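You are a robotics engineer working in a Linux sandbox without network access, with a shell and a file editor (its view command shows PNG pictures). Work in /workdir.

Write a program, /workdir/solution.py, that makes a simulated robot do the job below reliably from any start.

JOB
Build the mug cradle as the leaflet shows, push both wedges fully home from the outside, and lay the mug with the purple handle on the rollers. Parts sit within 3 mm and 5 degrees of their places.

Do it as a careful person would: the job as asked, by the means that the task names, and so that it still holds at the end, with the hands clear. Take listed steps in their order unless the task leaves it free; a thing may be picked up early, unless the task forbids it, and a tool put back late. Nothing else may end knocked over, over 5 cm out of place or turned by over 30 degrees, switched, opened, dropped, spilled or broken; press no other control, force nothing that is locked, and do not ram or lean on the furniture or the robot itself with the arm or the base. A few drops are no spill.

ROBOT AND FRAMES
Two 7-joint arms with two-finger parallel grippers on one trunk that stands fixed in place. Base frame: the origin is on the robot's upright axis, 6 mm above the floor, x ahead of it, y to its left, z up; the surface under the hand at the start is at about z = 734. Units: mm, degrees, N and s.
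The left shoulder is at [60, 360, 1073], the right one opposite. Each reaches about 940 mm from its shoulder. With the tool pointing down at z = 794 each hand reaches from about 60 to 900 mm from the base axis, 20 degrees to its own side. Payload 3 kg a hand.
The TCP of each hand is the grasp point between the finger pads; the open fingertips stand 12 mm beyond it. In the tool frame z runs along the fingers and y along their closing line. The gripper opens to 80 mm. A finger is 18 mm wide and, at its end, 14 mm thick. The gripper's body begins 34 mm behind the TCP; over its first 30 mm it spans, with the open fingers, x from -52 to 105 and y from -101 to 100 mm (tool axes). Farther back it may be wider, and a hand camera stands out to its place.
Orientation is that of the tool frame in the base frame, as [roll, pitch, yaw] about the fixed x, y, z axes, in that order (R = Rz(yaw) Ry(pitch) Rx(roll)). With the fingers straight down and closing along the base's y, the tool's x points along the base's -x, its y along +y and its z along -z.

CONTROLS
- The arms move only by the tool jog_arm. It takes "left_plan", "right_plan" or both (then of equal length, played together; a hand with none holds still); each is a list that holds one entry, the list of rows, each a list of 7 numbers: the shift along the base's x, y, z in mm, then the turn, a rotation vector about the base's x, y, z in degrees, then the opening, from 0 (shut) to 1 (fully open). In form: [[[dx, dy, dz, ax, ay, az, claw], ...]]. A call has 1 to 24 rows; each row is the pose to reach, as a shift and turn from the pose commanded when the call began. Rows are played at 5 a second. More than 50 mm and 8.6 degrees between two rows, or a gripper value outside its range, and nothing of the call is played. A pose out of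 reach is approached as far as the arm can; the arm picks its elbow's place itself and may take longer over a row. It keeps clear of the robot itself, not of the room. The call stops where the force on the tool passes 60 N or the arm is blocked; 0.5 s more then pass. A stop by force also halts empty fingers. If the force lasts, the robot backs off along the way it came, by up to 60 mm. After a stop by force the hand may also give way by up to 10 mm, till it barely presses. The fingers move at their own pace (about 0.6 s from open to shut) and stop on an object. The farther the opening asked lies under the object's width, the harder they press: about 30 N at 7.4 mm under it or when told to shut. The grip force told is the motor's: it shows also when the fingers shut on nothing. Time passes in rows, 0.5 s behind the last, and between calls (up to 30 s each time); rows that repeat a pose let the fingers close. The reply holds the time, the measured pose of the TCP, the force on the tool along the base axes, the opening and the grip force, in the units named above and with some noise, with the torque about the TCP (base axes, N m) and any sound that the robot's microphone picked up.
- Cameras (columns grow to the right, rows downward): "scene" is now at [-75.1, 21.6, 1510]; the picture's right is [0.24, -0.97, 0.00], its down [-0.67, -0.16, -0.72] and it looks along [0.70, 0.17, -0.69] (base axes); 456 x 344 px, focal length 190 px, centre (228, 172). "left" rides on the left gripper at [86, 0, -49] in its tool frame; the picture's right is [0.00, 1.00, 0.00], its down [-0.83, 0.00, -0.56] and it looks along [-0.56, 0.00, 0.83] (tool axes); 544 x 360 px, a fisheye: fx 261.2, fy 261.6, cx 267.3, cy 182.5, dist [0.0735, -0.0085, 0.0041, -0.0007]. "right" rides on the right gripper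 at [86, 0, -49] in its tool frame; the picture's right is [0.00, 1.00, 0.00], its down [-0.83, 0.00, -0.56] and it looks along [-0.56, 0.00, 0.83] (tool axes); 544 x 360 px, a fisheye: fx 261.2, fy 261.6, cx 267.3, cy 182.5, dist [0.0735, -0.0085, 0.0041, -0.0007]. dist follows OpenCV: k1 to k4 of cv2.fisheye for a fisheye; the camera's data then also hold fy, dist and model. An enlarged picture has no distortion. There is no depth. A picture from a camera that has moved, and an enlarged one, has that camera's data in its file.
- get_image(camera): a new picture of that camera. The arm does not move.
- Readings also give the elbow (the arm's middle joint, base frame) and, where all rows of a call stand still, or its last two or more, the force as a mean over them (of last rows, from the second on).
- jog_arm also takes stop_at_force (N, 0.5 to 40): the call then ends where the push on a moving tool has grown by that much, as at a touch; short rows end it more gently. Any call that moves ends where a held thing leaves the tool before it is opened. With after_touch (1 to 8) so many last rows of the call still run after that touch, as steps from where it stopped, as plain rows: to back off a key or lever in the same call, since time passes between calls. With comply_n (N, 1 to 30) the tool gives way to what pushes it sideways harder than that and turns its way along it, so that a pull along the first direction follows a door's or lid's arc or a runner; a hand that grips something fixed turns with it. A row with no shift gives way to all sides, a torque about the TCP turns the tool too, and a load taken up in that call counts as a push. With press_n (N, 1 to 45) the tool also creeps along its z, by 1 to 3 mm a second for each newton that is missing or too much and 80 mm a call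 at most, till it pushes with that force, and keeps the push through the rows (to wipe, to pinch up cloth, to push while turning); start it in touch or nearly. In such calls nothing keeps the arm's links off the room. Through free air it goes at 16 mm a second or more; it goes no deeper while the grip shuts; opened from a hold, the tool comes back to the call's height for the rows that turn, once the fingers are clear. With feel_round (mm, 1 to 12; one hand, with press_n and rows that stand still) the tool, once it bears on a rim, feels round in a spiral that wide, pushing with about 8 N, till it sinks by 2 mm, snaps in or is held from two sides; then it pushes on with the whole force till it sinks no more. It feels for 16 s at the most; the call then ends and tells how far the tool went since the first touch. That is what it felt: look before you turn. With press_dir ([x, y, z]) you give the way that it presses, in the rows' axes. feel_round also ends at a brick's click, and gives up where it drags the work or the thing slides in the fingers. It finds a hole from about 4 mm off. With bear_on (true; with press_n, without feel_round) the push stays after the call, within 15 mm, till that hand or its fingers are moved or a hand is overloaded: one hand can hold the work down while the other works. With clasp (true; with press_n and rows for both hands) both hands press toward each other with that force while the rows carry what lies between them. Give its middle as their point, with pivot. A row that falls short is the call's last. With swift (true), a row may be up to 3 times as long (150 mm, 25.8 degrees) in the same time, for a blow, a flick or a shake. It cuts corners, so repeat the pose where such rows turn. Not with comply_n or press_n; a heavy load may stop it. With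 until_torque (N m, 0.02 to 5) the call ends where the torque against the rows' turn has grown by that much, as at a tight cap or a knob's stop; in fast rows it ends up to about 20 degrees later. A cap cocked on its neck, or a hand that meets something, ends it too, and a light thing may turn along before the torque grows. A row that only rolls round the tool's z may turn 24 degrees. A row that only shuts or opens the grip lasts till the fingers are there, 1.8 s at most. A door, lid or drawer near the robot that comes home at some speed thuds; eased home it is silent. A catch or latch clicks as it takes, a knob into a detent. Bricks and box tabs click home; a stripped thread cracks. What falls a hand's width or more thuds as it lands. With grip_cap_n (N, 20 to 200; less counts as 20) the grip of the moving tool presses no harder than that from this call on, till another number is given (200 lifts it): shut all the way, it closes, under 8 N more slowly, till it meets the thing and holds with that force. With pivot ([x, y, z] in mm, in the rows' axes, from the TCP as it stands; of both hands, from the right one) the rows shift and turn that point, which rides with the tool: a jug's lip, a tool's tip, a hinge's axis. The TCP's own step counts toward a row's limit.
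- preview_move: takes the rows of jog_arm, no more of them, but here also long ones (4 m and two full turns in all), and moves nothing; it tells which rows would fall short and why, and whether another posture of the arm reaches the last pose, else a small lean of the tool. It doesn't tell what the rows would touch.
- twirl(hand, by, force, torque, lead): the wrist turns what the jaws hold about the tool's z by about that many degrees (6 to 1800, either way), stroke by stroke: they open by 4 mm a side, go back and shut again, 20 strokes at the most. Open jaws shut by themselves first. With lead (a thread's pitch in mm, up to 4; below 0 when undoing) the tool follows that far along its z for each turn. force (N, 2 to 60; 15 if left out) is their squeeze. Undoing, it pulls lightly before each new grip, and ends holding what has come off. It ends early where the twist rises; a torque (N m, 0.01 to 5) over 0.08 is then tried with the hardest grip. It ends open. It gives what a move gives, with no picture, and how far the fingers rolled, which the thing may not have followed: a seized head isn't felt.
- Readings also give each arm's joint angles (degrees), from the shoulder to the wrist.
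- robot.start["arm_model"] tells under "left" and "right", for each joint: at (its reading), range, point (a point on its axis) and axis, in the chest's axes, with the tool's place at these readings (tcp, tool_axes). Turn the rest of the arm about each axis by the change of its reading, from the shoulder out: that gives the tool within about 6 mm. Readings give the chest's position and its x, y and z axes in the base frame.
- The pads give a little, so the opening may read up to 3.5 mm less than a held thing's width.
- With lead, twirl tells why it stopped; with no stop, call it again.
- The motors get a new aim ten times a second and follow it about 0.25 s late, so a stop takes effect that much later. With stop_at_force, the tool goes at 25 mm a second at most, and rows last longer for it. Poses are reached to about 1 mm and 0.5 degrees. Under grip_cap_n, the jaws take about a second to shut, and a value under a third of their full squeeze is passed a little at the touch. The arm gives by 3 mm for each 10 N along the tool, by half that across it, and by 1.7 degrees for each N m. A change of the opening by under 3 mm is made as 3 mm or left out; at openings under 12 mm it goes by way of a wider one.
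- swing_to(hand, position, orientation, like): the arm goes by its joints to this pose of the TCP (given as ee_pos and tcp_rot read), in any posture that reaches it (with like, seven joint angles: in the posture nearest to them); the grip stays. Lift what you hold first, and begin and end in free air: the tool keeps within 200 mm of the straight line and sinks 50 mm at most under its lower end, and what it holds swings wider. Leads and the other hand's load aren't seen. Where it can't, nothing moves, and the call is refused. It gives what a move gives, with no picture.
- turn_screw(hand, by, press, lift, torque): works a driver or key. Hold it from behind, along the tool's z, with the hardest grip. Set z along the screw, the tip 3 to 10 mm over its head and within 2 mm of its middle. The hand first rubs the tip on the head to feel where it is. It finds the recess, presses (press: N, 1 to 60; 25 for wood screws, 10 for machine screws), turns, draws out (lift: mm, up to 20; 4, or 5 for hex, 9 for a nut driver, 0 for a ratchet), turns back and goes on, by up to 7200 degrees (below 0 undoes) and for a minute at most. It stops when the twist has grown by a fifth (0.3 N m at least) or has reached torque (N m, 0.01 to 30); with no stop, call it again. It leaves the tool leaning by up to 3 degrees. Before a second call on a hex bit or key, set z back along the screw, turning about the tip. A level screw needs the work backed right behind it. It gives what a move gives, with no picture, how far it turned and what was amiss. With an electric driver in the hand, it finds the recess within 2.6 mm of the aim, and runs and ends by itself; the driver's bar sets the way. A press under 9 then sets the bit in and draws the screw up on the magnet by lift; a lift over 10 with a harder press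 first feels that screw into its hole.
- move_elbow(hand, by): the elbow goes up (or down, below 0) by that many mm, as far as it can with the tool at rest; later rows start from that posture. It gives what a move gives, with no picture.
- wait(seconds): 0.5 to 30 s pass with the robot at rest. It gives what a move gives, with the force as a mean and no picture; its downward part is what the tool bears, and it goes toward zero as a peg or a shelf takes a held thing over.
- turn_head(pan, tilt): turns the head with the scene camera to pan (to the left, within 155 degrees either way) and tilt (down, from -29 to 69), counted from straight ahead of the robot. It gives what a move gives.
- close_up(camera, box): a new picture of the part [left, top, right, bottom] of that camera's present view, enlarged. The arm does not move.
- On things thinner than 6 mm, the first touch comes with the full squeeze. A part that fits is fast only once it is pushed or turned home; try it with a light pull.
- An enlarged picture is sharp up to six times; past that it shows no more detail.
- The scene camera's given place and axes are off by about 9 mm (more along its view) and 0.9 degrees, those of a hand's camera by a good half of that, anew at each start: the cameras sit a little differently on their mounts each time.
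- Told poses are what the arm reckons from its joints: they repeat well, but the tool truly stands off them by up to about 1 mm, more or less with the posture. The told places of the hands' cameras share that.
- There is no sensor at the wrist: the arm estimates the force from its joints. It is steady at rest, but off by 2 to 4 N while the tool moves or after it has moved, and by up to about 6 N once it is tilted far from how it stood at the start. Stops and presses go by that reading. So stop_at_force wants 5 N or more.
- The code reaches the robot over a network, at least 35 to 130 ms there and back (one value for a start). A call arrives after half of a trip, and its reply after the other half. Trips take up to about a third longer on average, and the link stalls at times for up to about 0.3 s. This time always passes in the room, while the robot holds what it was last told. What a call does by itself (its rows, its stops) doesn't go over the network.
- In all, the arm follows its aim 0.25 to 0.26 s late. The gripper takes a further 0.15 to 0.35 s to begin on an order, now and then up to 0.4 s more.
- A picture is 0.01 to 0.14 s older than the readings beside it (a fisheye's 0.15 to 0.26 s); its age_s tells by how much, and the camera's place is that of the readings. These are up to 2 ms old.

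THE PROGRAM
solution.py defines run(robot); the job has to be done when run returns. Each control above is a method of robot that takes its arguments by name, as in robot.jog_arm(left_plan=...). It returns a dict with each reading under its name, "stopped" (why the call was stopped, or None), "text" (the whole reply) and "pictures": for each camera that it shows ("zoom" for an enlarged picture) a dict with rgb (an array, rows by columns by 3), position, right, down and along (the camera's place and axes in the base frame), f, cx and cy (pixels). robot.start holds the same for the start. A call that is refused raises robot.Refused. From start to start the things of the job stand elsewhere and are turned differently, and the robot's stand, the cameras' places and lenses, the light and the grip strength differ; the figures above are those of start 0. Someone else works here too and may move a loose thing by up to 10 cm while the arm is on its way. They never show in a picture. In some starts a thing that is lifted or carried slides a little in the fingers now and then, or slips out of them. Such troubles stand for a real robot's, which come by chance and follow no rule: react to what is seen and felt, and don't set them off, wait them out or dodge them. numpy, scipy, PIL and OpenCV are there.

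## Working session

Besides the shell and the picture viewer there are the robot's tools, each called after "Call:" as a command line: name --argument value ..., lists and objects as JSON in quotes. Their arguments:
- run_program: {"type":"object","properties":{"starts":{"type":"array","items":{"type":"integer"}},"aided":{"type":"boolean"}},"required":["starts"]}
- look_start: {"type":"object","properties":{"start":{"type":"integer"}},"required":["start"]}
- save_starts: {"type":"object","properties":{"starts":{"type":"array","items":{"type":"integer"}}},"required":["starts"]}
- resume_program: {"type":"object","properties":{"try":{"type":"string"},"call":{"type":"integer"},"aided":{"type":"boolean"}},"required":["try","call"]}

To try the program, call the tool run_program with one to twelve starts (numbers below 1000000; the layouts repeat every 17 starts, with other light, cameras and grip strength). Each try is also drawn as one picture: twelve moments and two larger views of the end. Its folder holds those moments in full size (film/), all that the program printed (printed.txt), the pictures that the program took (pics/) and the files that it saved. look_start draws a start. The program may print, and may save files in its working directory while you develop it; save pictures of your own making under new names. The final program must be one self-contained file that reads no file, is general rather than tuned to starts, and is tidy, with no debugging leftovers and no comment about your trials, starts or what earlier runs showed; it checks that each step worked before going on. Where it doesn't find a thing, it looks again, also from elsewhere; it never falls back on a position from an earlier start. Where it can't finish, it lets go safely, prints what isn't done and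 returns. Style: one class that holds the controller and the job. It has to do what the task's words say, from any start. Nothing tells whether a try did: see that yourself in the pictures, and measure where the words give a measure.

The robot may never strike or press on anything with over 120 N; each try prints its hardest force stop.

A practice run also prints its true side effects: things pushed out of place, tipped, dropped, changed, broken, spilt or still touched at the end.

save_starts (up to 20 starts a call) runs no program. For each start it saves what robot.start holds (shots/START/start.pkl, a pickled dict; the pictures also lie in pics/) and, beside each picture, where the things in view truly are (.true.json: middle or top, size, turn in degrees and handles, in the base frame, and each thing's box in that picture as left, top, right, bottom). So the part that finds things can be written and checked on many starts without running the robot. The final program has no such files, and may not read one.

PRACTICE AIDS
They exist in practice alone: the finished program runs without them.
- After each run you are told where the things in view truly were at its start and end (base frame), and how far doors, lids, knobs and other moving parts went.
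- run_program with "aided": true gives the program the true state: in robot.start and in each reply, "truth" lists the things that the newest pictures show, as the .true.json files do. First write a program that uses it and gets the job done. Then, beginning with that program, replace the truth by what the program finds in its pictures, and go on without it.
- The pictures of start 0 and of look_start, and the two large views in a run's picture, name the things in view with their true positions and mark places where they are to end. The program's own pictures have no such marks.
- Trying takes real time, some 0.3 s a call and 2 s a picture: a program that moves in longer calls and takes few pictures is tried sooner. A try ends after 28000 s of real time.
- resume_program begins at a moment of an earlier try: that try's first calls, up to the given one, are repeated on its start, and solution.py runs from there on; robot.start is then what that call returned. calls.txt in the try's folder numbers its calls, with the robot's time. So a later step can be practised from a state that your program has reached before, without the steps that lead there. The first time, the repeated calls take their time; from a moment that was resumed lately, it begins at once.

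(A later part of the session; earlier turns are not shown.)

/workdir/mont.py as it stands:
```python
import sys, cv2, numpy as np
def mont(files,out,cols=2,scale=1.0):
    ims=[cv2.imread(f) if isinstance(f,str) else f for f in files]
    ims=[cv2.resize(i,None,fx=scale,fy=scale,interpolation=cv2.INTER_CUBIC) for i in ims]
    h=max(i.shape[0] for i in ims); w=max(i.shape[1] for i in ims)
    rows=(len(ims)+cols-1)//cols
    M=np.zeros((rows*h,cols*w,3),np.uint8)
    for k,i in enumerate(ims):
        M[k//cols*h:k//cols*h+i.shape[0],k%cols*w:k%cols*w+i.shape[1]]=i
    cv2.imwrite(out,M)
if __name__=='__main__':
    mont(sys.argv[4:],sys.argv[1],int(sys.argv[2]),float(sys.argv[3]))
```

```bash
cd /workdir && cat src/f_*.py
```

```text
# ---------------------------------------------------------------- the controller and the job

class Setback(Exception):
    """A step did not work out."""


class CradleBuilder:
    def __init__(self, robot):
        self.robot, self.state = robot, robot.start
        self.aim = {hand: self.tool(hand) for hand in SIDE}
        self.jaws = dict.fromkeys(SIDE, 80.0)
        self.cameras = {}
        for hand in SIDE:
            camera = SimpleNamespace(name=hand, error=np.zeros(6), leeway=np.array([5, 5, 6, 0.6, 0.6, 0.6]),
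                                     shake=np.array([0.4, 0.4, 0.4, 0.04, 0.04, 0.04]))
            camera.whole_view = make_view(robot.start["pictures"][hand], camera)
            camera.mount = inverse(self.tool(hand)) @ camera.whole_view.told
            self.cameras[hand] = camera
        self.level = TABLE_LEVEL + BOARD_THICK
        self.base = self.board = None
        self.things, self.seats, self.overviews = [], [], []

    # ------------------------------------------------------------ moving

    def tool(self, hand):
        axes = Rotation.from_euler("xyz", self.state[hand + "_tcp_rot"], degrees=True).as_matrix()
        return frame_of(*axes.T, self.state[hand + "_ee_pos"])

    def known(self):
        return [thing for thing in self.things if thing.pose is not None]

    def load(self, hand):
        return next((thing for thing in self.things if thing.holder == hand), None)

    def pose_of(self, thing):
        return self.tool(thing.holder) @ thing.pose if thing.holder else thing.pose

    def ground(self, *without, seat=None):
        """Height charts of what is on the table: as it is now, or as it will be when it is a seat's turn."""
        earlier = list(takewhile(lambda s: s is not seat, self.open_seats())) if seat else []
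        samples, gone = {thing.name: thing for thing in self.things}, {s.kind for s in earlier}
        staying = [t for t in self.known()
                   if not t.holder and (t.seat or t.name not in gone) and all(t is not w for w in without)]
        return ground_of(staying + [copy_of(samples[s.kind], pose=s.place()) for s in earlier],
                         self.level - BOARD_THICK)

    def play(self, hand, poses, **options):
        """Sends a hand through the poses in one call; tells whether it arrived."""
        begin = self.aim[hand]
        rows = [np.r_[pose[:3, 3] - begin[:3, 3], turn_of(pose @ inverse(begin)), self.jaws[hand] / 80].tolist()
                for pose in poses]
        try:
            self.state = self.robot.jog_arm(**{hand + "_plan": [rows]}, **options)
        except self.robot.Refused as refusal:
            raise Setback(f"a move of the {hand} hand was refused: {refusal}") from refusal
        if not self.state["stopped"] and not is_near(poses[-1], self.tool(hand)):
            self.state = self.robot.wait(seconds=1.5)
        arrived = not self.state["stopped"] and is_near(poses[-1], self.tool(hand))
        self.aim[hand] = displaced(poses[-1], offset(poses[-1], self.tool(hand)) * (0.3 if arrived else 1))
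        for part in self.things:
            if part.holder and self.state[part.holder + "_opening"] < max(part.grip.width - 5, 2):
                self.lose(part)
                raise Setback(f"the {part.name} has slipped out of the fingers")
        return arrived

    def move(self, hand, end, pace=45, **options):
        for _ in range(4):
            poses = route(hand, self.aim[hand], end, pace)
            if len(poses) < 24:
                return self.play(hand, [*poses, end], **options)
            if not self.play(hand, poses[:20], **options) and self.state["stopped"]:
                break
        return False

    def set_jaws(self, hand, opening):
        self.jaws[hand] = opening
        self.play(hand, [self.aim[hand]] * 3)

    def fly(self, hand, end, make_room=True):
        """Takes a hand, with what it holds, up, over everything and down to a pose."""
        ground, load, path = self.ground(), self.load(hand), [self.aim[hand], *route(hand, self.aim[hand], end, 12)]
        level = max(pose[2, 3] + 18 - min(headroom(ground, hand, pose, self.state[hand + "_opening"]),
                                          above(ground.wide, world_cloud(load, pose @ load.pose)) if load else np.inf)
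                    for pose in path)
        up, over = (shift(z=max(0, level - pose[2, 3])) @ pose for pose in (self.aim[hand], end))
        if make_room and arm_gap(hand, [up, *route(hand, up, over, 25), end], [self.aim[OTHER[hand]]]) < 10:
            self.park(OTHER[hand])
        arrived = True
        for stop in (up, over, end):
            if norm(offset(self.aim[hand], stop)) > 1.5:
                arrived = self.move(hand, stop, 25 if load else 45)
                if self.state["stopped"]:
                    raise Setback(f"the {hand} hand was stopped on its way")
        return arrived

    def travel(self, hand, end, make_room=True):
        """Flies a hand to a pose. An empty one whose arm has wound itself up comes again by way of its park."""
        arrived = self.fly(hand, end, make_room)
        if not self.load(hand) and abs(self.state[hand + "_joint angles"][2]) > (75 if arrived else 35):
            self.park(hand)
            arrived = self.fly(hand, end, make_room)
        return arrived

    def park(self, hand):
        """Takes a hand out of the way, and sets its elbow upright. A loaded hand stays over the board."""
        if self.load(hand):
            spot = apply(self.board.pose, [-120, 300 * SIDE[hand], 170])
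            self.fly(hand, frame_of(*self.aim[hand][:3, :3].T, spot), make_room=False)
            return
        self.fly(hand, tool_pose([420, 500 * SIDE[hand], self.level + 280], -30 * SIDE[hand]), make_room=False)
        if abs(self.state[hand + "_joint angles"][2]) > 8:
            with suppress(self.robot.Refused):
                self.state = self.robot.swing_to(hand=hand, position=self.state[hand + "_ee_pos"],
                                                 orientation=self.state[hand + "_tcp_rot"], like=PARK_POSTURE)
                self.aim[hand] = self.tool(hand)

    # ------------------------------------------------------------ looking

    def picture(self, hand, box=None):
        reply = self.robot.close_up(camera=hand, box=box) if box else self.robot.get_image(camera=hand)
        view = make_view(reply["pictures"]["zoom" if box else hand], self.cameras[hand])
        view.tools = {arm: self.tool(arm) for arm in SIDE}
        view.screens = [s for arm in SIDE for s in hand_screens(view.tools[arm], self.state[arm + "_opening"])]
        return view

    def zoom(self, hand, point, radius):
        """An enlarged picture of what lies within `radius` of a point."""
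        view = self.cameras[hand].whole_view
        view.told = self.tool(hand) @ self.cameras[hand].mount
        middle = np.clip(project(view, point), 20, view.size - 20)
        half = radius * view.focal[0] / norm(point - view.told[:3, 3])
        return self.picture(hand, np.int32([*np.maximum(middle - half, 0), *np.minimum(middle + half, view.size)]).tolist())

    def face(self, hand, points, azimuth, elevation, distance, clear_of=None):
        """Brings a hand's camera to a free place near the one asked for, from which the points can be seen.
        The azimuth counts from the robot's front toward the hand's own side. The other hand makes room,
        unless `clear_of` lists poses that it is to take."""
        options = grid(azimuth + span(75, 15), [18, 26, 35, 45, 55, 65, 78], distance * np.array([0.8, 1, 1.2, 1.45, 1.75]))
        eyes = points.mean(0) + [d * apply(turn(z=-SIDE[hand] * a) @ turn(y=e), -X) for a, e, d in options]
        poses = np.array([tool_pose(place, -SIDE[hand] * a, 58 - e) @ shift(*-self.cameras[hand].mount[:3, 3])
                          for place, (a, e, _) in zip(eyes, options)])
        costs = np.abs(options - [azimuth, elevation, distance]) @ [1 / 25, 1 / 15, 1 / 70] + strain(hand, poses) / 4
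        screens = [(t.shape, t.pose, t.scale) for t in self.known() if not t.holder]
        screens += hand_screens(clear_of[0], self.state[OTHER[hand] + "_opening"]) if clear_of else []
        ground, best = self.ground(), (np.inf, None)
        for i in np.argsort(costs):
            if costs[i] >= best[0]:
                break
            if (poses[i][2, 3] > self.level + 150 and headroom(ground, hand, poses[i], 80) > 20
                    and (not clear_of or arm_gap(hand, [poses[i]], clear_of) > 20)):
                best = min(best, (costs[i] + 8 * hidden(eyes[i], points, screens).mean(), i))
        if best[1] is None:
            raise Setback(f"the {hand} hand has no place to look from")
        self.jaws[hand] = 80.0
        self.travel(hand, poses[best[1]], make_room=not clear_of)

    def look_round(self, spot, radius, swing=0):
        """Views of a spot by the nearer of the free hands: one from above and two from the sides."""
        hand = min((arm for arm in SIDE if not self.load(arm)), key=lambda arm: norm(spot - shoulder(arm)))
        ahead, views = swing - SIDE[hand] * heading(spot - shoulder(hand)), []
        for azimuth, elevation in ((0, 78), (-35, 45), (45, 45)):
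            self.face(hand, spot + np.c_[circle(8) * min(radius / 3, 40), np.zeros(8)], ahead + azimuth, elevation,
                      max(270, 1.6 * radius))
            views.append(self.zoom(hand, spot, radius))
        return views

    def overlook(self, turn_number):
        """Whole pictures of the table from both hands; each turn looks from other places."""
        x, y, yaw = [(610, 230, 0), (660, 300, 55), (560, 190, -15)][turn_number % 3]
        for hand in sorted(SIDE, key=lambda arm: SIDE[arm] * self.aim[arm][1, 3]):
            if not self.load(hand):
                self.jaws[hand] = 80.0
                self.travel(hand, tool_pose([x, y * SIDE[hand], self.level + 320], -yaw * SIDE[hand], -4))
                self.overviews.append(self.picture(hand))

    def examine(self, thing, spot, swing=0):
        """Searches for the thing round a spot from close by; tells whether it is there."""
        views = self.look_round(spot, thing.radius + thing.spread + 8, swing)
        best = search(views, thing, spot, self.ground(), self.known())
        if best.score > thing.least_score:
            thing.pose = self.settled(thing, best.pose)
        return thing.pose is not None

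    def settled(self, thing, pose):
        """The pose set down on the board or the table if it all but rests there; a roller's z is turned up."""
        if thing.name == "roller":
            pose = pose @ turn(x=heading([pose[2, 2], -pose[2, 1]]))
        gaps = self.level - np.array([0, BOARD_THICK]) + (resting(thing, pose) - pose)[2, 3]
        return shift(z=gaps[np.abs(gaps) < 2.5].sum()) @ pose

    def find(self, thing):
        """Looks for a thing where it last was, then all over the table, and again from other places."""
        for turn_number, swing in enumerate((0, 25, -25)):
            if thing.last_seen is not None and self.examine(thing, thing.last_seen, swing):
                return
            if turn_number or not self.overviews:
                self.overlook(turn_number)
            for spot in patches(self.overviews, thing, self.ground(), self.known(), 2 + turn_number):
                if self.examine(thing, spot, swing):
                    return
        raise Setback(f"the {thing.name} is nowhere to be seen")

    # ------------------------------------------------------------ taking stock

    def centre_camera(self, hand):
        """Measures where a hand's camera sits from the finger pads that it sees; returns views and pads."""
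        views = [self.picture(hand, [left, 240, left + 120, 360]) for left in (70, 345)]
        pads = [make_thing("pad", pad_shape(side), pose=shift(y=side * self.state[hand + "_opening"] / 2),
                           holder=hand, leeway=np.array([0.05, 0.15, 0.05, 0.02, 0.02, 0.02])) for side in FINGERS]
        for view in views:
            view.screens = []
        tries = []
        for error in sorted(grid(*[span(5, 5)] * 3), key=norm):
            self.cameras[hand].error = np.r_[error, 0, 0, 0]
            fitted = [copy_of(pad) for pad in pads]
            fit(views, fitted, reaches=(8, 5, 3, 1.5, 0.8, 0.4), calibrate=True)
            tries.append((min(pad.support for pad in fitted), self.cameras[hand].error))
            if tries[-1][0] > 0.8:
                break
        self.cameras[hand].error = max(tries, key=lambda entry: entry[0])[1]
        return views, pads

    def calibrate(self, hand, base):
        """Fits a hand's camera, the base and the kit's size to views of the base; returns all that went in."""
        pad_views, pads = self.centre_camera(hand)
        views, camera, tries = [], self.cameras[hand], []
        for place in ((-5, 65, 380), (80, 50, 310), (25, 38, 330)):
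            self.face(hand, base.pose[None, :3, 3], *place)
            views.append(self.zoom(hand, base.pose[:3, 3], 150))
            if place[1] > 45:
                self.overviews.append(self.picture(hand))
        error = camera.error
        for guess in guesses(views, base, base.pose[:3, 3], self.level + span(24, 4), 4):
            camera.error = error
            fit(views + pad_views, [guess, *pads], reaches=(9, 7, 5, 3, 1.5, 0.8), calibrate=True, rescale=True)
            tries.append((guess, camera.error))
        base, camera.error = max(tries, key=lambda entry: entry[0].support)
        return base, views + pad_views, pads

    def find_base(self):
        for turn_number in range(3):
            self.overlook(turn_number)
            views, base = self.overviews[-2:], make_base()
            found = [guess for spot in patches(views, base, self.ground(), [], 6)
                     for guess in guesses(views, base, spot, self.level + span(16, 8), 1)]
            if not found:
                continue
            base, left_views, left_pads = self.calibrate("left", max(found, key=lambda guess: guess.score))
            base, right_views, right_pads = self.calibrate("right", base)
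            fit(left_views + right_views, [base, *left_pads, *right_pads], calibrate=True, rescale=True)
            if base.support > 0.65:
                return base
        raise Setback("the cradle's base is nowhere to be seen")

    def board_reach(self, outward, distances, places):
        """How far the board reaches from the base's middle: to where its grey gives way to the table's wood."""
        flat = distances[:, None, None] * outward + places[:, None] * np.abs(np.cross(outward, Z))
        points = apply(self.base.pose, flat - BASE_HEIGHT * self.base.scale * Z)
        steps = []
        for view in self.overviews:
            pixels = project(view, points)
            warmth = np.log(read_at(view.rgb, pixels) + 4) @ [0.6, 0.4, -1]
            steps.append(np.median(np.gradient(warmth, axis=0) * within(view, pixels), axis=1))
        return distances[np.convolve(np.sum(steps, 0), np.hanning(7), "same").argmax()]

    def take_stock(self):
        self.base = self.find_base()
        k, pose = self.base.scale, self.base.pose
        self.level = pose[2, 3] - BASE_HEIGHT * k
        front = self.board_reach(-X, np.arange(170.0, 240), span(300, 10))
        left, right = (self.board_reach(way, np.arange(330.0, 450), span(110, 10) - 60) for way in (Y, -Y))
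        self.board = make_thing("board", painted(box(-front, 125, -right, left, -BOARD_THICK, 0), WHITE),
                                pose=pose @ shift(z=-BASE_HEIGHT * k), front=-front)
        leaflet = make_thing("leaflet", painted(box(165, 400, -350, 350, 0, 260), WHITE), pose=self.board.pose)
        self.things = [self.base, self.board, leaflet]
        rack, cheeks = make_rack(k), [make_cheek(k), make_cheek(k)]
        self.find(rack)
        for cheek, place in zip(cheeks, rack.places):
            cheek.pose = rack.pose @ shift(*place)
        self.things += [make_thing(rack.name, rack.solid, k, pose=rack.pose), *cheeks]
        for make in (make_mug, make_rest, make_roller, make_roller, make_wedge, make_wedge):
            self.things.append(make(k))
        self.find_missing()

    def find_missing(self, needed=None):
        """Looks for all that is missing. Parts that are not needed yet may come to light later."""
        for thing in self.things:
            if thing.pose is None:
                with suppress(*[Setback] * (thing.name != needed)):
                    self.find(thing)
```

```bash
cd /workdir && sed -n 1,250p src/g_*.py
```

```text
    # ------------------------------------------------------------ the places of the parts

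    def list_seats(self):
        """The leaflet's steps. A part comes in from `way` (in the base's axes), is lined up `entry` before
        its place and let go `short` of it, and is watched by the other hand from `post`."""
        k, cheek_seats = self.base.scale, []

        def on_cheek(side, x, y, z):
            slot = cheek_seats[side > 0]
            return (slot.part.pose if slot.part else slot.place()) @ shift(x * k, y * k, z * k)

        def between_cheeks(x, z):
            left, right = (on_cheek(side, x, 0, z)[:3, 3] for side in (1, -1))
            return shift(*(left + right) / 2) @ turn(z=heading(left - right) - 90)

        def seat(name, kind, place, entry, post, variants=((turn(), 0),), short=-0.4, way=Z):
            return SimpleNamespace(name=name, kind=kind, place=place, way=way, entry=entry * k, short=short,
                                   post=post, variants=variants, part=None)

        sides = (("right", -1), ("left", 1))
        axle = NOTCH_FLOOR + AXLE_RADIUS
        mug_axis = axle + np.sqrt((MUG_RADIUS + ROLLER_RADIUS) ** 2 - NOTCH_X ** 2)
        rolls = [(turn(z=yaw) @ turn(x=roll), abs(roll) / 30) for yaw, roll in grid([0, 180], span(36, 4.5))]
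        cheek_seats += [seat(name + " cheek", "cheek", lambda s=s: self.base.pose @ shift(SLOT_X * k, s * SLOT_Y * k),
                             19, (85, 26, 330)) for name, s in sides]
        return [
            *cheek_seats,
            *(seat(name + " roller", "roller", lambda s=s: between_cheeks(s * NOTCH_X, axle) @ turn(z=90), 21,
                   (35, 35, 330), rolls, short=7) for name, s in (("rear", 1), ("front", -1))),
            seat("hand rest", "hand rest", lambda: between_cheeks(POST_X, POST_TOP) @ shift(z=(LEDGE - POST_TOP) * k),
                 33, (55, 26, 350), [(turn(), 0), (turn(z=180), 0)]),
            *(seat(name + " wedge", "wedge",
                   lambda s=s: on_cheek(s, POST_X, s * CHEEK_HALF, EYELET_Z - TONGUE / 2) @ turn(z=-90 * s),
                   28, (20, 18, 260), short=11, way=s * Y) for name, s in sides),
            seat("mug", "mug", lambda: between_cheeks(0, mug_axis) @ frame_of(Z, -X, -Y, [0, MUG_HEIGHT * k / 2, 0]),
                 16, (65, 35, 350))]

    def way_in(self, seat, variant, distance):
        """A part's pose at a distance before its place."""
        return shift(*self.base.pose[:3, :3] @ seat.way * distance) @ seat.place() @ variant

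    def nearest_place(self, part, seat, pose, short=0.0):
        pose = self.settled(part, pose)
        places = [self.way_in(seat, variant, short) for variant, _ in seat.variants]
        return pose, min(places, key=lambda place: norm(offset(place, pose)[3:]))

    def off_seat(self, part, seat, pose, short=0.0):
        """By how many mm and degrees a part in this pose misses its place."""
        pose, goal = self.nearest_place(part, seat, pose, short)
        return norm(centre(part, pose) - centre(part, goal)), norm(offset(goal, pose)[3:])

    # ------------------------------------------------------------ planning

    def grip_costs(self, ground, hand, part, poses, costs, taking):
        """Adds to `costs` what it takes to hold the part in all these poses with each grip."""
        grips = np.array([grip.pose for grip in part.grips])
        tools = [pose @ grips for pose in poses]
        tools.append(tools[0] @ shift(z=-HOVER) if taking else shift(z=25) @ tools[0])
        costs = costs + strain(hand, np.array(tools)).mean(0)
        for i in np.flatnonzero(np.isfinite(costs)):
            opening = part.grips[i].width + (SLACK_TO_TAKE if taking else SLACK_TO_LEAVE)
            if any(headroom(ground, hand, tool[i], opening) < 0 for tool in tools):
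                costs[i] = np.inf
        return costs

    def free_places(self, part):
        """Poses in which the part might be laid on the board before the cradle, and what speaks against each."""
        spots = grid(np.linspace(self.board.front + 22, -110, 4), span(280, 40), np.arange(0, 360, 30))
        lays = [(resting(part, lay), cost) for lay, cost in part.lays]
        frames = np.array([self.board.pose @ shift(x, y) @ turn(z=yaw) for x, y, yaw in spots])
        return (np.concatenate([frames @ lay for lay, _ in lays]),
                np.concatenate([np.abs(spots[:, 1]) / 1000 + cost for _, cost in lays]))

    def has_room(self, ground, part, pose):
        points = world_cloud(part, pose)
        foot = apply(inverse(self.board.pose), points[points[:, 2] < self.level + 3])
        return above(ground.wide, points) > -0.5 and foot[:, 0].min(initial=0) > self.board.front + 6

    def take_costs(self, ground, part):
        own = np.array([grip.cost for grip in part.grips])
        return {hand: self.grip_costs(ground, hand, part, [part.pose], own, True) for hand in SIDE}

    def can_take(self, ground, part):
        return np.isfinite(list(self.take_costs(ground, part).values())).any()

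    def plan(self, part, seat, away_from=None):
        """The best way to take the part toward its seat: with one grip all the way, or else to a place
        on the board, if possible one from which one grip will do. With `away_from` it has to be such
        a place, well away from that point."""
        now, then = self.ground(part), self.ground(part, seat=seat)
        own, grips = (np.array([getattr(grip, key) for grip in part.grips]) for key in ("cost", "pose"))
        ways = [([self.way_in(seat, variant, distance) for distance in (seat.entry, seat.short + 2)], cost)
                for variant, cost in seat.variants]
        give = {hand: np.array([self.grip_costs(then, hand, part, way, own + cost, False) for way, cost in ways])
                for hand in SIDE}
        take, best_give = self.take_costs(now, part), {hand: give[hand].min(0) for hand in SIDE}
        changes = np.where(np.eye(len(own)), 0, np.where(part.regrips, REGRIP + own[:, None], np.inf))

        def direct(pose):
            tips = tipping(part, pose, seat.place())[3::3]
            if any(above(then.fine, world_cloud(part, tip)) < 0 for tip in tips):
                return SimpleNamespace(cost=np.inf)
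            onward = {hand: np.where(changes > 0, np.inf, best_give[hand]) for hand in SIDE}
            if tips and is_borne(then, part, tips[-1]):
                onward = {hand: changes + self.grip_costs(then, hand, part, tips[-1:], best_give[hand], False)
                          for hand in SIDE}
            plan = self.cheapest(then, part, [pose, *tips], {hand: onward[hand].min(1) for hand in SIDE}, True)
            last = onward[plan.hand][plan.index].argmin()
            return copy_of(plan, place=None, last_grip=part.grips[last],
                           variant=seat.variants[give[plan.hand][:, last].argmin()][0])

        def least(costs):
            totals = [strain(hand, places[:, None] @ grips[np.isfinite(c)]) + c[np.isfinite(c)]
                      for hand, c in costs.items()]
            return np.concatenate(totals, 1).min(1, initial=np.inf)

        best = direct(part.pose) if away_from is None else SimpleNamespace(cost=np.inf)
        if best.cost > DETOUR:
            places, extra = self.free_places(part)
            extra += np.where(norm(places[:, :3, 3] - part.pose[:3, 3]) < 50, 2, 0)
            if away_from is not None:
                extra += np.where(norm(places[:, :3, 3] - away_from) < 200, np.inf, 0)
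            ahead = least({hand: (changes + best_give[hand]).min(1) for hand in SIDE})
            bounds = DETOUR + extra + least(take) + np.minimum(ahead, DEAD_END)
            for i in np.argsort(bounds)[:1500]:
                if bounds[i] >= best.cost - 0.3:
                    break
                if self.has_room(now, part, places[i]) and self.has_room(then, part, places[i]):
                    plan = self.cheapest(now, part, [places[i]], take, False)
                    if np.isfinite(plan.cost):
                        amiss = [direct(shift(3, 3 * way) @ places[i] @ turn(z=2 * way)).cost for way in (1, -1)]
                        plan.cost += DETOUR + extra[i] + min(max(amiss), DEAD_END)
                        best = min(best, plan, key=lambda option: option.cost)
        return best

    def plans(self, seat):
        """Lists of plans, the most pressing first: for parts that the growing cradle would shut in,
        for the seat's own parts, and for parts that stand in the way of those."""
        last = {s.kind: s for s in self.open_seats()}
        loose = [part for part in self.known() if part.name in last and not part.seat]
        own = [part for part in loose if part.name == seat.kind]
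        yield [self.plan(part, seat if part.name == seat.kind else last[part.name]) for part in loose
               if not self.can_take(self.ground(part, seat=last[part.name]), part)]
        yield [self.plan(part, seat) for part in own]
        yield [self.plan(other, last[other.name], part.pose[:3, 3]) for part in own for other in loose
               if other is not part and self.can_take(self.ground(part, other), part)]

    def cheapest(self, ground, part, poses, costs, taking):
        """The hand and grip that hold the part in these poses at the least cost, counting those given."""
        totals = {hand: self.grip_costs(ground, hand, part, poses, costs[hand], taking) for hand in costs}
        hand = min(totals, key=lambda arm: totals[arm].min())
        index = totals[hand].argmin()
        return SimpleNamespace(part=part, hand=hand, index=index, grip=part.grips[index], place=poses[0],
                               cost=totals[hand][index])

    # ------------------------------------------------------------ handling

    def recheck(self, hand, part):
        """Looks at the part from the hand that hovers over it, and finds it anew if it has moved."""
        view, seen = self.zoom(hand, centre(part, part.pose), part.radius + 12), copy_of(part, leeway=np.full(6, 2.0))
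        others = [thing for thing in self.known() if thing is not part]
        fit([view], [seen], others)
        moved = centre(part, seen.pose) - centre(part, part.pose)
        if seen.support < 0.55 or norm(moved) > 5 or norm(offset(part.pose, seen.pose)[3:]) > 5:
            self.lose(part)
            raise Setback(f"the {part.name} is no longer where it was")
        sight = centre(part, seen.pose) - eye(view)[:3, 3]
        part.pose = shift(*-sight * moved[2] / sight[2]) @ seen.pose

    def lose(self, part):
        """Forgets a part's pose, but not where to look for it first."""
        part.last_seen = centre(part, self.pose_of(part))
        part.pose = part.holder = None
        part.last_seen[2] = height_at(self.ground().fine, part.last_seen[None])[0] + part.colour_height
        self.overviews = []

    def take(self, hand, part, grip):
        self.jaws[hand] = grip.width + SLACK_TO_TAKE
        if not self.travel(hand, part.pose @ grip.pose @ shift(z=-HOVER)):
            grip.cost += 3
            raise Setback(f"the {hand} hand does not get to the {part.name}")
        self.recheck(hand, part)
        target = part.pose @ grip.pose
        self.move(hand, target @ shift(z=-28))
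        if not self.move(hand, target, stop_at_force=8):
            if norm(offset(target, self.tool(hand))[:3]) > 2.5:
                for other in part.grips:
                    other.cost += 3 * (lowest_point(part, other) < lowest_point(part, grip) + 1) + 3 * (other is grip)
                self.move(hand, target @ shift(z=-HOVER))
                self.lose(part)
                raise Setback(f"the fingers do not get round the {part.name}")
            self.move(hand, shift(z=1) @ self.aim[hand])
        self.set_jaws(hand, 0)
        part.pose, part.holder, part.grip, self.overviews = inverse(grip.pose), hand, grip, []
        if abs(self.state[hand + "_opening"] - grip.width) > 4:
            self.let_go(part)
            self.lose(part)
            raise Setback(f"the fingers did not close on the {part.name}")

    def let_go(self, part):
        hand = part.holder
        part.pose, part.holder = self.tool(hand) @ part.pose, None
        self.set_jaws(hand, min(80.0, self.state[hand + "_opening"] + SLACK_TO_LEAVE))
        self.move(hand, shift(z=45) @ self.aim[hand], 15)

    def carry(self, part, pose):
        if not self.travel(part.holder, pose @ inverse(part.pose)):
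            part.grip.cost += 3
            raise Setback(f"the {part.holder} hand does not get there")

    def ease(self, part, pose, **options):
        """Moves the held part slowly and straight to a pose."""
        return self.move(part.holder, pose @ inverse(part.pose), 8, **options)

    def fit_held(self, views, part):
        """Measures how the part sits in the fingers; it can slide and turn between them."""
        closing, tool = np.abs(part.pose[1, :3]), views[0].tools[part.holder]
        others = [thing for thing in self.known() if thing is not part]

        def fitted(pose, reach):
            held = copy_of(part, pose=pose, leeway=np.r_[5 - 4.5 * closing, 1 + 9 * closing] + 4 * part.heavy)
            fit(views, [held], others, (reach, 0.6 * reach, 1.2, 0.6))
            judge(views, held, others)
            return held

        options = [fitted(part.pose, 2), fitted(part.pose, 6)]
        if max(option.support for option in options) < 0.8:
            reach, poses = span(20, part.grain), [tool @ turn(y=swing) @ part.pose for swing in span(48, 4)]
            options += [fitted(inverse(tool) @ guess.pose, 3)
                        for guess in likeliest(views, part, poses, grid(reach, [0], reach) @ tool[:3, :3].T, 3)]
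        best = max(options, key=lambda option: option.score)
        if best.support < 0.5:
            raise Setback(f"the {part.name} cannot be made out in the fingers")
        part.pose = best.pose

    def cradle(self):
        """The base with the parts that are on it, as one thing."""
        members = [self.base, *(seat.part for seat in self.seats if seat.part)]
        frames = [inverse(self.base.pose) @ thing.pose for thing in members]
        shapes = [placed(t.shape, frame_of(*f[:3, :3].T, f[:3, 3] / t.scale)) for t, f in zip(members, frames)]
        return copy_of(self.base, shape=joined(*shapes), members=members, frames=frames,
                       leeway=np.array([5, 5, 0.02, 0.01, 0.01, 3]))

    def fit_cradle(self, views, *held):
        """Measures the base, the parts on it and a held part anew: the base stands loose, and the parts have play."""
        cradle, others = self.cradle(), [thing for thing in self.known()[1:] if not thing.seat]
        options = [copy_of(cradle), copy_of(cradle)]
        for option, reach in zip(options, (3, 10)):
            fit(views, [option], others, (reach, 0.5 * reach, 1.5, 0.8))
        cradle = max(options, key=lambda option: option.support)
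```

```bash
cd /workdir && sed -n 251,490p src/g_*.py; cat hooks.py lg.sh ov.sh
```

```text
        if cradle.support < 0.45:
            raise Setback("the cradle is no longer as it was")
        self.base.pose, fitted = cradle.pose, [copy_of(cradle, shape=self.base.shape)]
        for part, frame in zip(cradle.members[1:], cradle.frames[1:]):
            part.pose, place = self.nearest_place(part, part.seat, cradle.pose @ frame)
            fitted.append(copy_of(part, anchor=place, leeway=np.array([0.3, 0.3, 0.2, 0.4, 0.4, 0.4])))
        for part in held:
            self.fit_held(views, part)
            fitted.append(copy_of(part, leeway=np.full(6, 0.5)))
        fit(views, fitted, [thing for thing in others if not thing.holder], (2, 1.2, 0.8, 0.5))
        for thing, seen in zip([*cradle.members, *held], fitted):
            thing.pose, thing.support = seen.pose, seen.support

    def put_down(self, part, place):
        hand = part.holder
        self.carry(part, shift(z=25) @ place)
        with suppress(Setback):
            self.fit_held([self.zoom(hand, centre(part, self.pose_of(part)), part.radius + 12)], part)
        tool = self.aim[hand]
        sink = min(world_cloud(part, tool @ part.pose)[:, 2].min() - self.level,
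                   headroom(self.ground(), hand, tool, part.grip.width))
        self.move(hand, shift(z=-sink) @ tool, stop_at_force=6)
        self.let_go(part)
        self.lose(part)

    def measure(self, part):
        """Looks at a part on or near the cradle from both hands; returns its pose."""
        views = [self.zoom(hand, centre(part, self.pose_of(part)), part.radius + 38) for hand in SIDE]
        self.fit_cradle(views, *[part] * bool(part.holder))
        return self.pose_of(part)

    def enter(self, part, seat, variant):
        """Lines the held part up and leads it in; backs out again if it does not get there."""
        for _ in range(3):
            self.ease(part, self.way_in(seat, variant, seat.entry))
            if norm(offset(self.measure(part), self.way_in(seat, variant, seat.entry))) < 2:
                break
        self.ease(part, self.way_in(seat, variant, seat.entry - 2.5))
        before = self.aim[part.holder]
        self.ease(part, self.way_in(seat, variant, seat.short), stop_at_force=7)
        try:
            miss, twist = self.off_seat(part, seat, self.measure(part), seat.short)
        except Setback:
            miss = twist = np.inf
        if miss > 2 or twist > 4:
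            self.move(part.holder, shift(*self.base.pose[:3, :3] @ seat.way * 6) @ before, 8)
        return miss <= 2 and twist <= 4

    def push_home(self, wedge, seat):
        """Pushes a wedge in with one finger while the other one backs the tenon."""
        k, hand_costs = wedge.scale, dict.fromkeys(SIDE, 0.0)
        width = (WEDGE_HEAD + 2 * CHEEK_HALF) * k
        grips = pinches([width / 2 - WEDGE_HEAD * k, 0, 14 * k], X, -Z, width, 4, span(30, 10))
        plan = self.cheapest(self.ground(wedge), copy_of(wedge, grips=grips), [seat.place()], hand_costs, True)
        if np.isinf(plan.cost):
            raise Setback("no hand gets to it to push it home")
        target = seat.place() @ plan.grip.pose
        self.jaws[plan.hand] = width + 40
        self.travel(plan.hand, shift(z=25) @ target)
        if self.move(plan.hand, target, stop_at_force=6):
            self.set_jaws(plan.hand, 0)
            wedge.pose = self.way_in(seat, turn(), max(self.state[plan.hand + "_opening"] - width, 0))
            self.set_jaws(plan.hand, width + 40)
        self.move(plan.hand, shift(z=45) @ target, 15)

    def regrip(self, part, grip):
        """Lets the lying mug down and swings the hand round its handle, which stays between the fingers."""
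        hand, pose = part.holder, shift(z=-TIPPING_GAP) @ self.pose_of(part)
        self.ease(part, pose)
        self.set_jaws(hand, grip.width + SLACK_TO_LEAVE)
        self.move(hand, pose @ grip.pose)
        part.pose, part.grip = inverse(self.tool(hand)) @ pose, grip
        self.set_jaws(hand, 0)

    def approach(self, part, seat, variant):
        """Carries a part over the cradle, and lets it down once the other hand has seen where that stands."""
        watcher = OTHER[part.holder]
        entry, inside, outside = (self.way_in(seat, variant, d) for d in (seat.entry, seat.short, seat.entry + 16))
        top = max(world_cloud(thing, thing.pose)[:, 2].max() for thing in self.cradle().members)
        over = shift(z=max(0, top + 12 - world_cloud(part, outside)[:, 2].min())) @ outside
        self.carry(part, over)
        self.face(watcher, world_cloud(part, entry)[::4], *seat.post,
                  clear_of=[pose @ inverse(part.pose) for pose in (entry, inside, shift(z=45) @ inside, outside, over)])
        self.fit_cradle([self.zoom(watcher, self.base.pose[:3, 3] + 35 * Z, 165)])
        self.carry(part, self.way_in(seat, variant, seat.entry + 16))

    def insert(self, plan, seat):
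        part, hand, variant = plan.part, plan.hand, plan.variant
        tips = tipping(part, self.pose_of(part), seat.place())
        if tips:
            self.play(hand, [pose @ inverse(part.pose) for pose in tips])
        if plan.last_grip is not part.grip:
            self.regrip(part, plan.last_grip)
        self.approach(part, seat, variant)
        for _ in range(4):
            self.measure(part)
            if self.enter(part, seat, variant):
                break
        else:
            raise Setback("it does not go in")
        self.let_go(part)
        part.pose = shift(z=-seat.short * seat.way[2]) @ part.pose
        self.finish(part, seat)

    def finish(self, part, seat):
        if seat.kind == "wedge":
            self.push_home(part, seat)
        part.seat, seat.part = seat, part
        self.measure(part)
        if not self.holds(seat, 0.5):
            raise Setback("it does not sit in its place")

    def holds(self, seat, least_support):
        """Whether a part, just measured, sits in its place. If not, its step counts as not done."""
        part = seat.part
        miss, twist = self.off_seat(part, seat, part.pose)
        if part.support < least_support or miss > 2.5 or twist > 4:
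            part.seat = seat.part = None
            if part.support < 0.75:
                self.lose(part)
        return seat.part is not None

    def survey(self):
        """Looks the cradle over, wherever it stands now; tells whether all its parts sit in their places.
        The rollers cannot be seen under the mug, but its place tells theirs."""
        for radius, swing in ((165, 0), (260, 0), (165, 25), (260, -25)):
            views = self.look_round(self.base.pose[:3, 3] + 35 * Z, radius, swing)
            cradle, reach = self.cradle(), span(radius - 150, 4)
            found = likeliest(views, cradle, [cradle.pose @ turn(z=yaw) for yaw in span(45, 3)],
                              grid(reach, reach, [0]), 3)
            for guess in [cradle, *found]:
                fit(views, [guess])
            best = max([cradle, *found], key=lambda guess: guess.support)
            if best.support > 0.55:
                for thing, frame in zip(cradle.members, cradle.frames):
                    thing.pose = best.pose @ frame
                self.fit_cradle(views)
                covered = {"roller"} if self.seats[-1].part else set()
                return all([self.holds(seat, 0.35) for seat in self.seats if seat.part and seat.kind not in covered])
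        raise Setback("the cradle cannot be made out")

    def set_aside(self, part):
        """Lays a held part on the nearest free place that its grip allows."""
        hand, ground, pose = part.holder, self.ground(), self.tool(part.holder) @ part.pose
        places, costs = self.free_places(copy_of(part, lays=[*part.lays, (pose, 10)]))
        tools = places @ inverse(part.pose)
        costs += strain(hand, tools) + norm(places[:, :3, 3] - pose[:3, 3]) / 200
        for i in np.argsort(costs)[:np.isfinite(costs).sum()]:
            if (self.has_room(ground, part, places[i])
                    and headroom(ground, hand, tools[i], part.grip.width + SLACK_TO_LEAVE) > -3):
                return self.put_down(part, places[i])
        raise Setback(f"there is no room to lay the {part.name} down")

    # ------------------------------------------------------------ the job

    def advance(self, seat):
        """Takes the next step toward filling a seat."""
        for part in self.things:
            if part.holder and part.plan.seat is seat and part.plan.rounds < 2:
                return self.carry_out(part.plan)
            if part.holder:
                self.set_aside(part)
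        self.find_missing(seat.kind)
        for part in self.known():
            if part.name == seat.kind and not part.seat:
                miss, twist = self.off_seat(part, seat, part.pose)
                if (miss < 20 and twist < 15) if seat.kind == "wedge" else (miss < 2.5 and twist < 4):
                    self.face("left", part.pose[None, :3, 3], *seat.post)
                    return self.finish(part, seat)
        for plans in self.plans(seat):
            if plans := [plan for plan in plans if np.isfinite(plan.cost)]:
                plan = min(plans, key=lambda p: p.cost + norm(p.part.pose[:3, 3] - seat.place()[:3, 3]) / 200)
                plan.part.plan = copy_of(plan, seat=seat, rounds=0)
                self.take(plan.hand, plan.part, plan.grip)
                return self.carry_out(plan.part.plan)
        raise Setback("there is no way to take it")

    def carry_out(self, plan):
        plan.rounds += 1
        if plan.place is None:
            self.insert(plan, plan.seat)
        elif self.has_room(self.ground(), plan.part, plan.place):
            self.put_down(plan.part, plan.place)

    def mount(self, seat):
        """Works on a seat until it is filled, or until an earlier one has come undone."""
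        in_order = True
        for _ in range(14):
            try:
                if not in_order:
                    self.survey()
                    in_order = True
                if seat.part or seat is not self.open_seats()[0]:
                    return
                self.advance(seat)
                if seat.part:
                    return
            except Setback as setback:
                print(f"{seat.name}: {setback}")
                in_order = False
        raise Setback(f"the {seat.name} could not be put in place")

    def open_seats(self):
        return [seat for seat in self.seats if not seat.part]

    def withdraw(self):
        """Lays down whatever the hands still hold, and takes them clear."""
        for hand in SIDE:
            for _ in range(3):
                with suppress(Setback):
                    if self.load(hand):
                        self.set_aside(self.load(hand))
                    self.park(hand)
                    break

    def build(self):
        try:
            self.take_stock()
            self.seats = self.list_seats()
            for _ in range(2 * len(self.seats)):
                if not self.open_seats() and self.survey():
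                    break
                self.mount(self.open_seats()[0])
        except Setback as setback:
            print(setback)
        self.withdraw()
        undone = [seat.name for seat in self.open_seats()] if self.seats else ["all steps"]
        print("Not done: " + ", ".join(undone) if undone else "The cradle is built and the mug lies on it.")


def run(robot):
    CradleBuilder(robot).build()
import pickle,time,os,sys,traceback,builtins
sys.path.insert(0,'/workdir')
from mont import mont
np.set_printoptions(precision=1,suppress=True,linewidth=200)
LOG=open('log.txt','w',buffering=1); DEPTH=[0]; ME=[None]; T0=time.time()
def log(*a):
    m=ME[0]; builtins.print(f"{m.robot.n:4d} {m.state.get('clock',0):6.1f} {time.time()-T0:5.0f} "+' '*DEPTH[0],*a,file=LOG)
def print(*a): builtins.print(*a); log('PRINT',*a)
class Counting:
    def __init__(s,r): s.r=r; s.n=0; s.start=r.start; s.Refused=r.Refused; s.truth={}
    def __getattr__(s,k):
        def f(**kw):
            s.n+=1; r=getattr(s.r,k)(**kw)
            if r.get('truth'): s.truth=r['truth']
            extra={a:b for a,b in r.items() if not a.startswith(('left_','right_','chest','head','clock','text','truth','pictures')) and 'joints allow' not in a and b is not None}
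            if extra and k not in('close_up','get_image'): log('   !',str({a:str(b)[:60] for a,b in extra.items() if a!='stopped'}))
            return r
        return f
def brief(a):
    if isinstance(a,np.ndarray) and a.shape==(4,4): return f"<{a[:3,3]} x{heading(a[:3,0]):.0f} z{np.round(a[:3,2],2).tolist()}>"
    if isinstance(a,np.ndarray): return str(a) if a.size<7 else f'arr{a.shape}'
    if isinstance(a,SimpleNamespace):
        if hasattr(a,'index'): return f"plan({a.hand},{a.index},cost {a.cost:.1f},place {brief(a.place)})"
        return getattr(a,'name','ns')
    if isinstance(a,(list,tuple)): return '['+','.join(brief(b) for b in a[:3])+']' if len(a)<4 else f'list{len(a)}'
    if isinstance(a,(float,np.floating)): return f'{a:.1f}'
    return str(a)
def traced(name):
    f=getattr(CradleBuilder,name)
    def g(self,*a,**k):
        log(name,*map(brief,a)); DEPTH[0]+=1; t=time.process_time()
        try:
            r=f(self,*a,**k)
            if r is not None or time.process_time()-t>3: log('->',name,brief(r),f'cpu {time.process_time()-t:.1f}')
            return r
        finally: DEPTH[0]-=1
    setattr(CradleBuilder,name,g)
for n in vars(CradleBuilder).copy():
    if n not in '__init__ __module__ __dict__ __weakref__ __doc__ __firstlineno__ __static_attributes__ tool known ground play move picture zoom settled way_in grip_costs free_places has_room cheapest load pose_of fly take_costs can_take plans cradle open_seats nearest_place place_of held free_hands lying'.split(): traced(n)
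_play=CradleBuilder.play
def play(self,hand,poses,**k):
    r=_play(self,hand,poses,**k); log('  play',hand,len(poses),np.round(self.tool(hand)[:3,3]-poses[-1][:3,3],2).tolist(),np.round(turn_of(self.tool(hand)@inverse(poses[-1])),2).tolist(),'F',self.state[hand+'_ft_force'],'open',self.state[hand+'_opening'],'j',np.int32(self.state[hand+'_joint angles'][:3])); return r
CradleBuilder.play=play
def draw(v,things,others=(),k=1):
    im=cv2.resize(v.rgb.clip(0,255).astype(np.uint8)[:,:,::-1],None,fx=k,fy=k,interpolation=cv2.INTER_CUBIC)
    for t in things:
        m=match_edges(v,t,[*things,*others],.5)
        if not m: continue
        g,tr,w=misfit(m)
        for p,gg,tt in zip((project(v,w)+.5)*k-.5,g,tr):
            cv2.circle(im,tuple(np.int32(np.round(p*16))),18,(0,255,0) if abs(gg)<max(1.3,.45/m.grain) and tt>.02 else (255,0,255),-1,cv2.LINE_AA,4)
    return im[::-1,::-1].copy()
def versus(t,v=None):
    pose=place_in(v,t) if v else t.pose
    P=apply(pose,t.solid.edges[:,0]*t.scale); L=t.solid.edges[:,0]; c=apply(pose,(L.min(0)+L.max(0))/2*t.scale)
    T=[u for u in ME[0].robot.truth or [] if t.name in u['name'] and not(t.name=='roller' and 'rest' in u['name'])]
    s=f"{t.name} {brief(pose)} sup {getattr(t,'support',0):.2f}/{getattr(t,'evidence',0)}"
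    if T:
        u=min(T,key=lambda u:norm(c-u['centre'])); s+=f" |err {c-u['centre']} yaw {u['yaw']} tilt {u['tilt']}"
    return s
_fit=fit
def fit(views,things,others=(),reaches=(5,3,1.5,.8,.5),**k):
    before=[t.pose for t in things]; _fit(views,things,others,reaches,**k)
    who=sys._getframe(1).f_code.co_name
    if who=='fitted' or who=='survey': return
    if reaches[-1]==.5 or who=='calibrate':
        for t,b in zip(things,before):
            if t.name!='pad': log(' fit',who,versus(t,views[0]),'d',offset(b,t.pose),f'k {t.scale:.3f}' if k else '')
        if reaches[-1]==.5:
            os.makedirs('ov',exist_ok=True); vs=[v for v in views if v.screens][:6]
            mont([draw(v,things,others) for v in vs],f"ov/{ME[0].robot.n:04d}_{who}_{things[0].name.replace(' ','')}.jpg",min(3,len(vs)))
_search=search
def slim(v): return copy_of(v,rgb=np.uint8(v.rgb.round().clip(0,255)),contrast=None,charts={},explained=np.zeros((0,2)),camera=copy_of(v.camera,whole_view=None))
def search(views,thing,spot,ground,others):
    t=time.process_time(); b=_search(views,thing,spot,ground,others); log(' search',f'{b.score:.2f}',versus(b),f'cpu {time.process_time()-t:.0f}')
    os.makedirs('ov',exist_ok=True); n=f"ov/{ME[0].robot.n:04d}_search_{thing.name.replace(' ','')}"
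    mont([draw(v,[b],others) for v in views],n+'.jpg',3)
    pickle.dump(dict(views=[slim(v) for v in views],name=thing.name,k=thing.scale,spot=spot,level=ME[0].level,truth=ME[0].robot.truth,others=[copy_of(o,seat=None,grips=None,grip=None) for o in others]),open(n+'.pkl','wb'))
    return b
_mount=CradleBuilder.mount
def mount(self,seat):
    keep=[(t,t.seat) for t in self.things]
    for t in self.things: t.seat=t.seat and t.seat.name
    pickle.dump({k:v for k,v in vars(self).items() if k not in('robot','seats','overviews','state','take_stock','list_seats')},open(f'ck{self.robot.n}.pkl','wb'))
    for t,s in keep: t.seat=s
    return _mount(self,seat)
CradleBuilder.mount=mount
def run(robot):
    robot=Counting(robot)
    if DEV:
        me=ME[0]=CradleBuilder.__new__(CradleBuilder); vars(me).update(pickle.load(open('/workdir/runs/'+DEV[0],'rb')),robot=robot,state=robot.start,overviews=[])
        robot.n=int(DEV[0].split('ck')[-1][:-4]); me.state=robot.wait(seconds=.5)
        seats=me.list_seats()
        makers={'cheek':make_cheek,'roller':make_roller,'hand rest':make_rest,'wedge':make_wedge,'mug':make_mug}
        for t in me.things:
            t.anchor=t.last_seen=None
            if t.name in makers: vars(t).update({k:v for k,v in vars(makers[t.name](t.scale)).items() if k not in('pose','seat','holder')})
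            for s in seats:
                if s.name==t.seat: t.seat=s; s.part=t
        me.take_stock=lambda:None; me.list_seats=lambda:seats
    else: me=ME[0]=CradleBuilder(robot)
    try: me.build()
    except Exception: log(traceback.format_exc()); raise
    T=robot.get_image(camera='scene').get('truth'); log('TRUTH',T)
    builtins.print('clock',me.state['clock'],'calls',robot.n,'real',round(time.time()-T0))
#!/bin/bash
# lg.sh run from to [extra filter]
sed -n "/$2/,/$3/p" /workdir/runs/$1/log.txt | grep -v -E "^.{18} *(-> (travel|ease|measure|look_round|off_seat)|fit_cradle \[|fit_held \[|set_jaws|off_seat|measure|travel|judge|look_round)|fit fit_cradle (${4:-xxx})" | sed -E 's/^ *([0-9]+) +[0-9.]+ +[0-9]+ +/\1 /; s/  +/ /g; s/fit fit_/fit_/' | cut -c1-${W:-150}
#!/bin/bash
# overview of a run
grep -E " mount [a-z]+ ?[a-z]*$|  take |put_down |regrip |PRINT|search |survey (F|T)|enter False|!|Error" /workdir/runs/$1/log.txt | grep -v -- "-> mount\|-> put_down\|-> take" | grep -vE "${2:-xxxx}" | sed -E 's/^ *([0-9]+) +[0-9.]+ +[0-9]+ +/\1 /; s/  +/ /g; s/ cpu [0-9.]+//; s/z\[-?0.0[01]?, -?0.0[01]?, 1.0\]//' | cut -c1-${W:-140}
```

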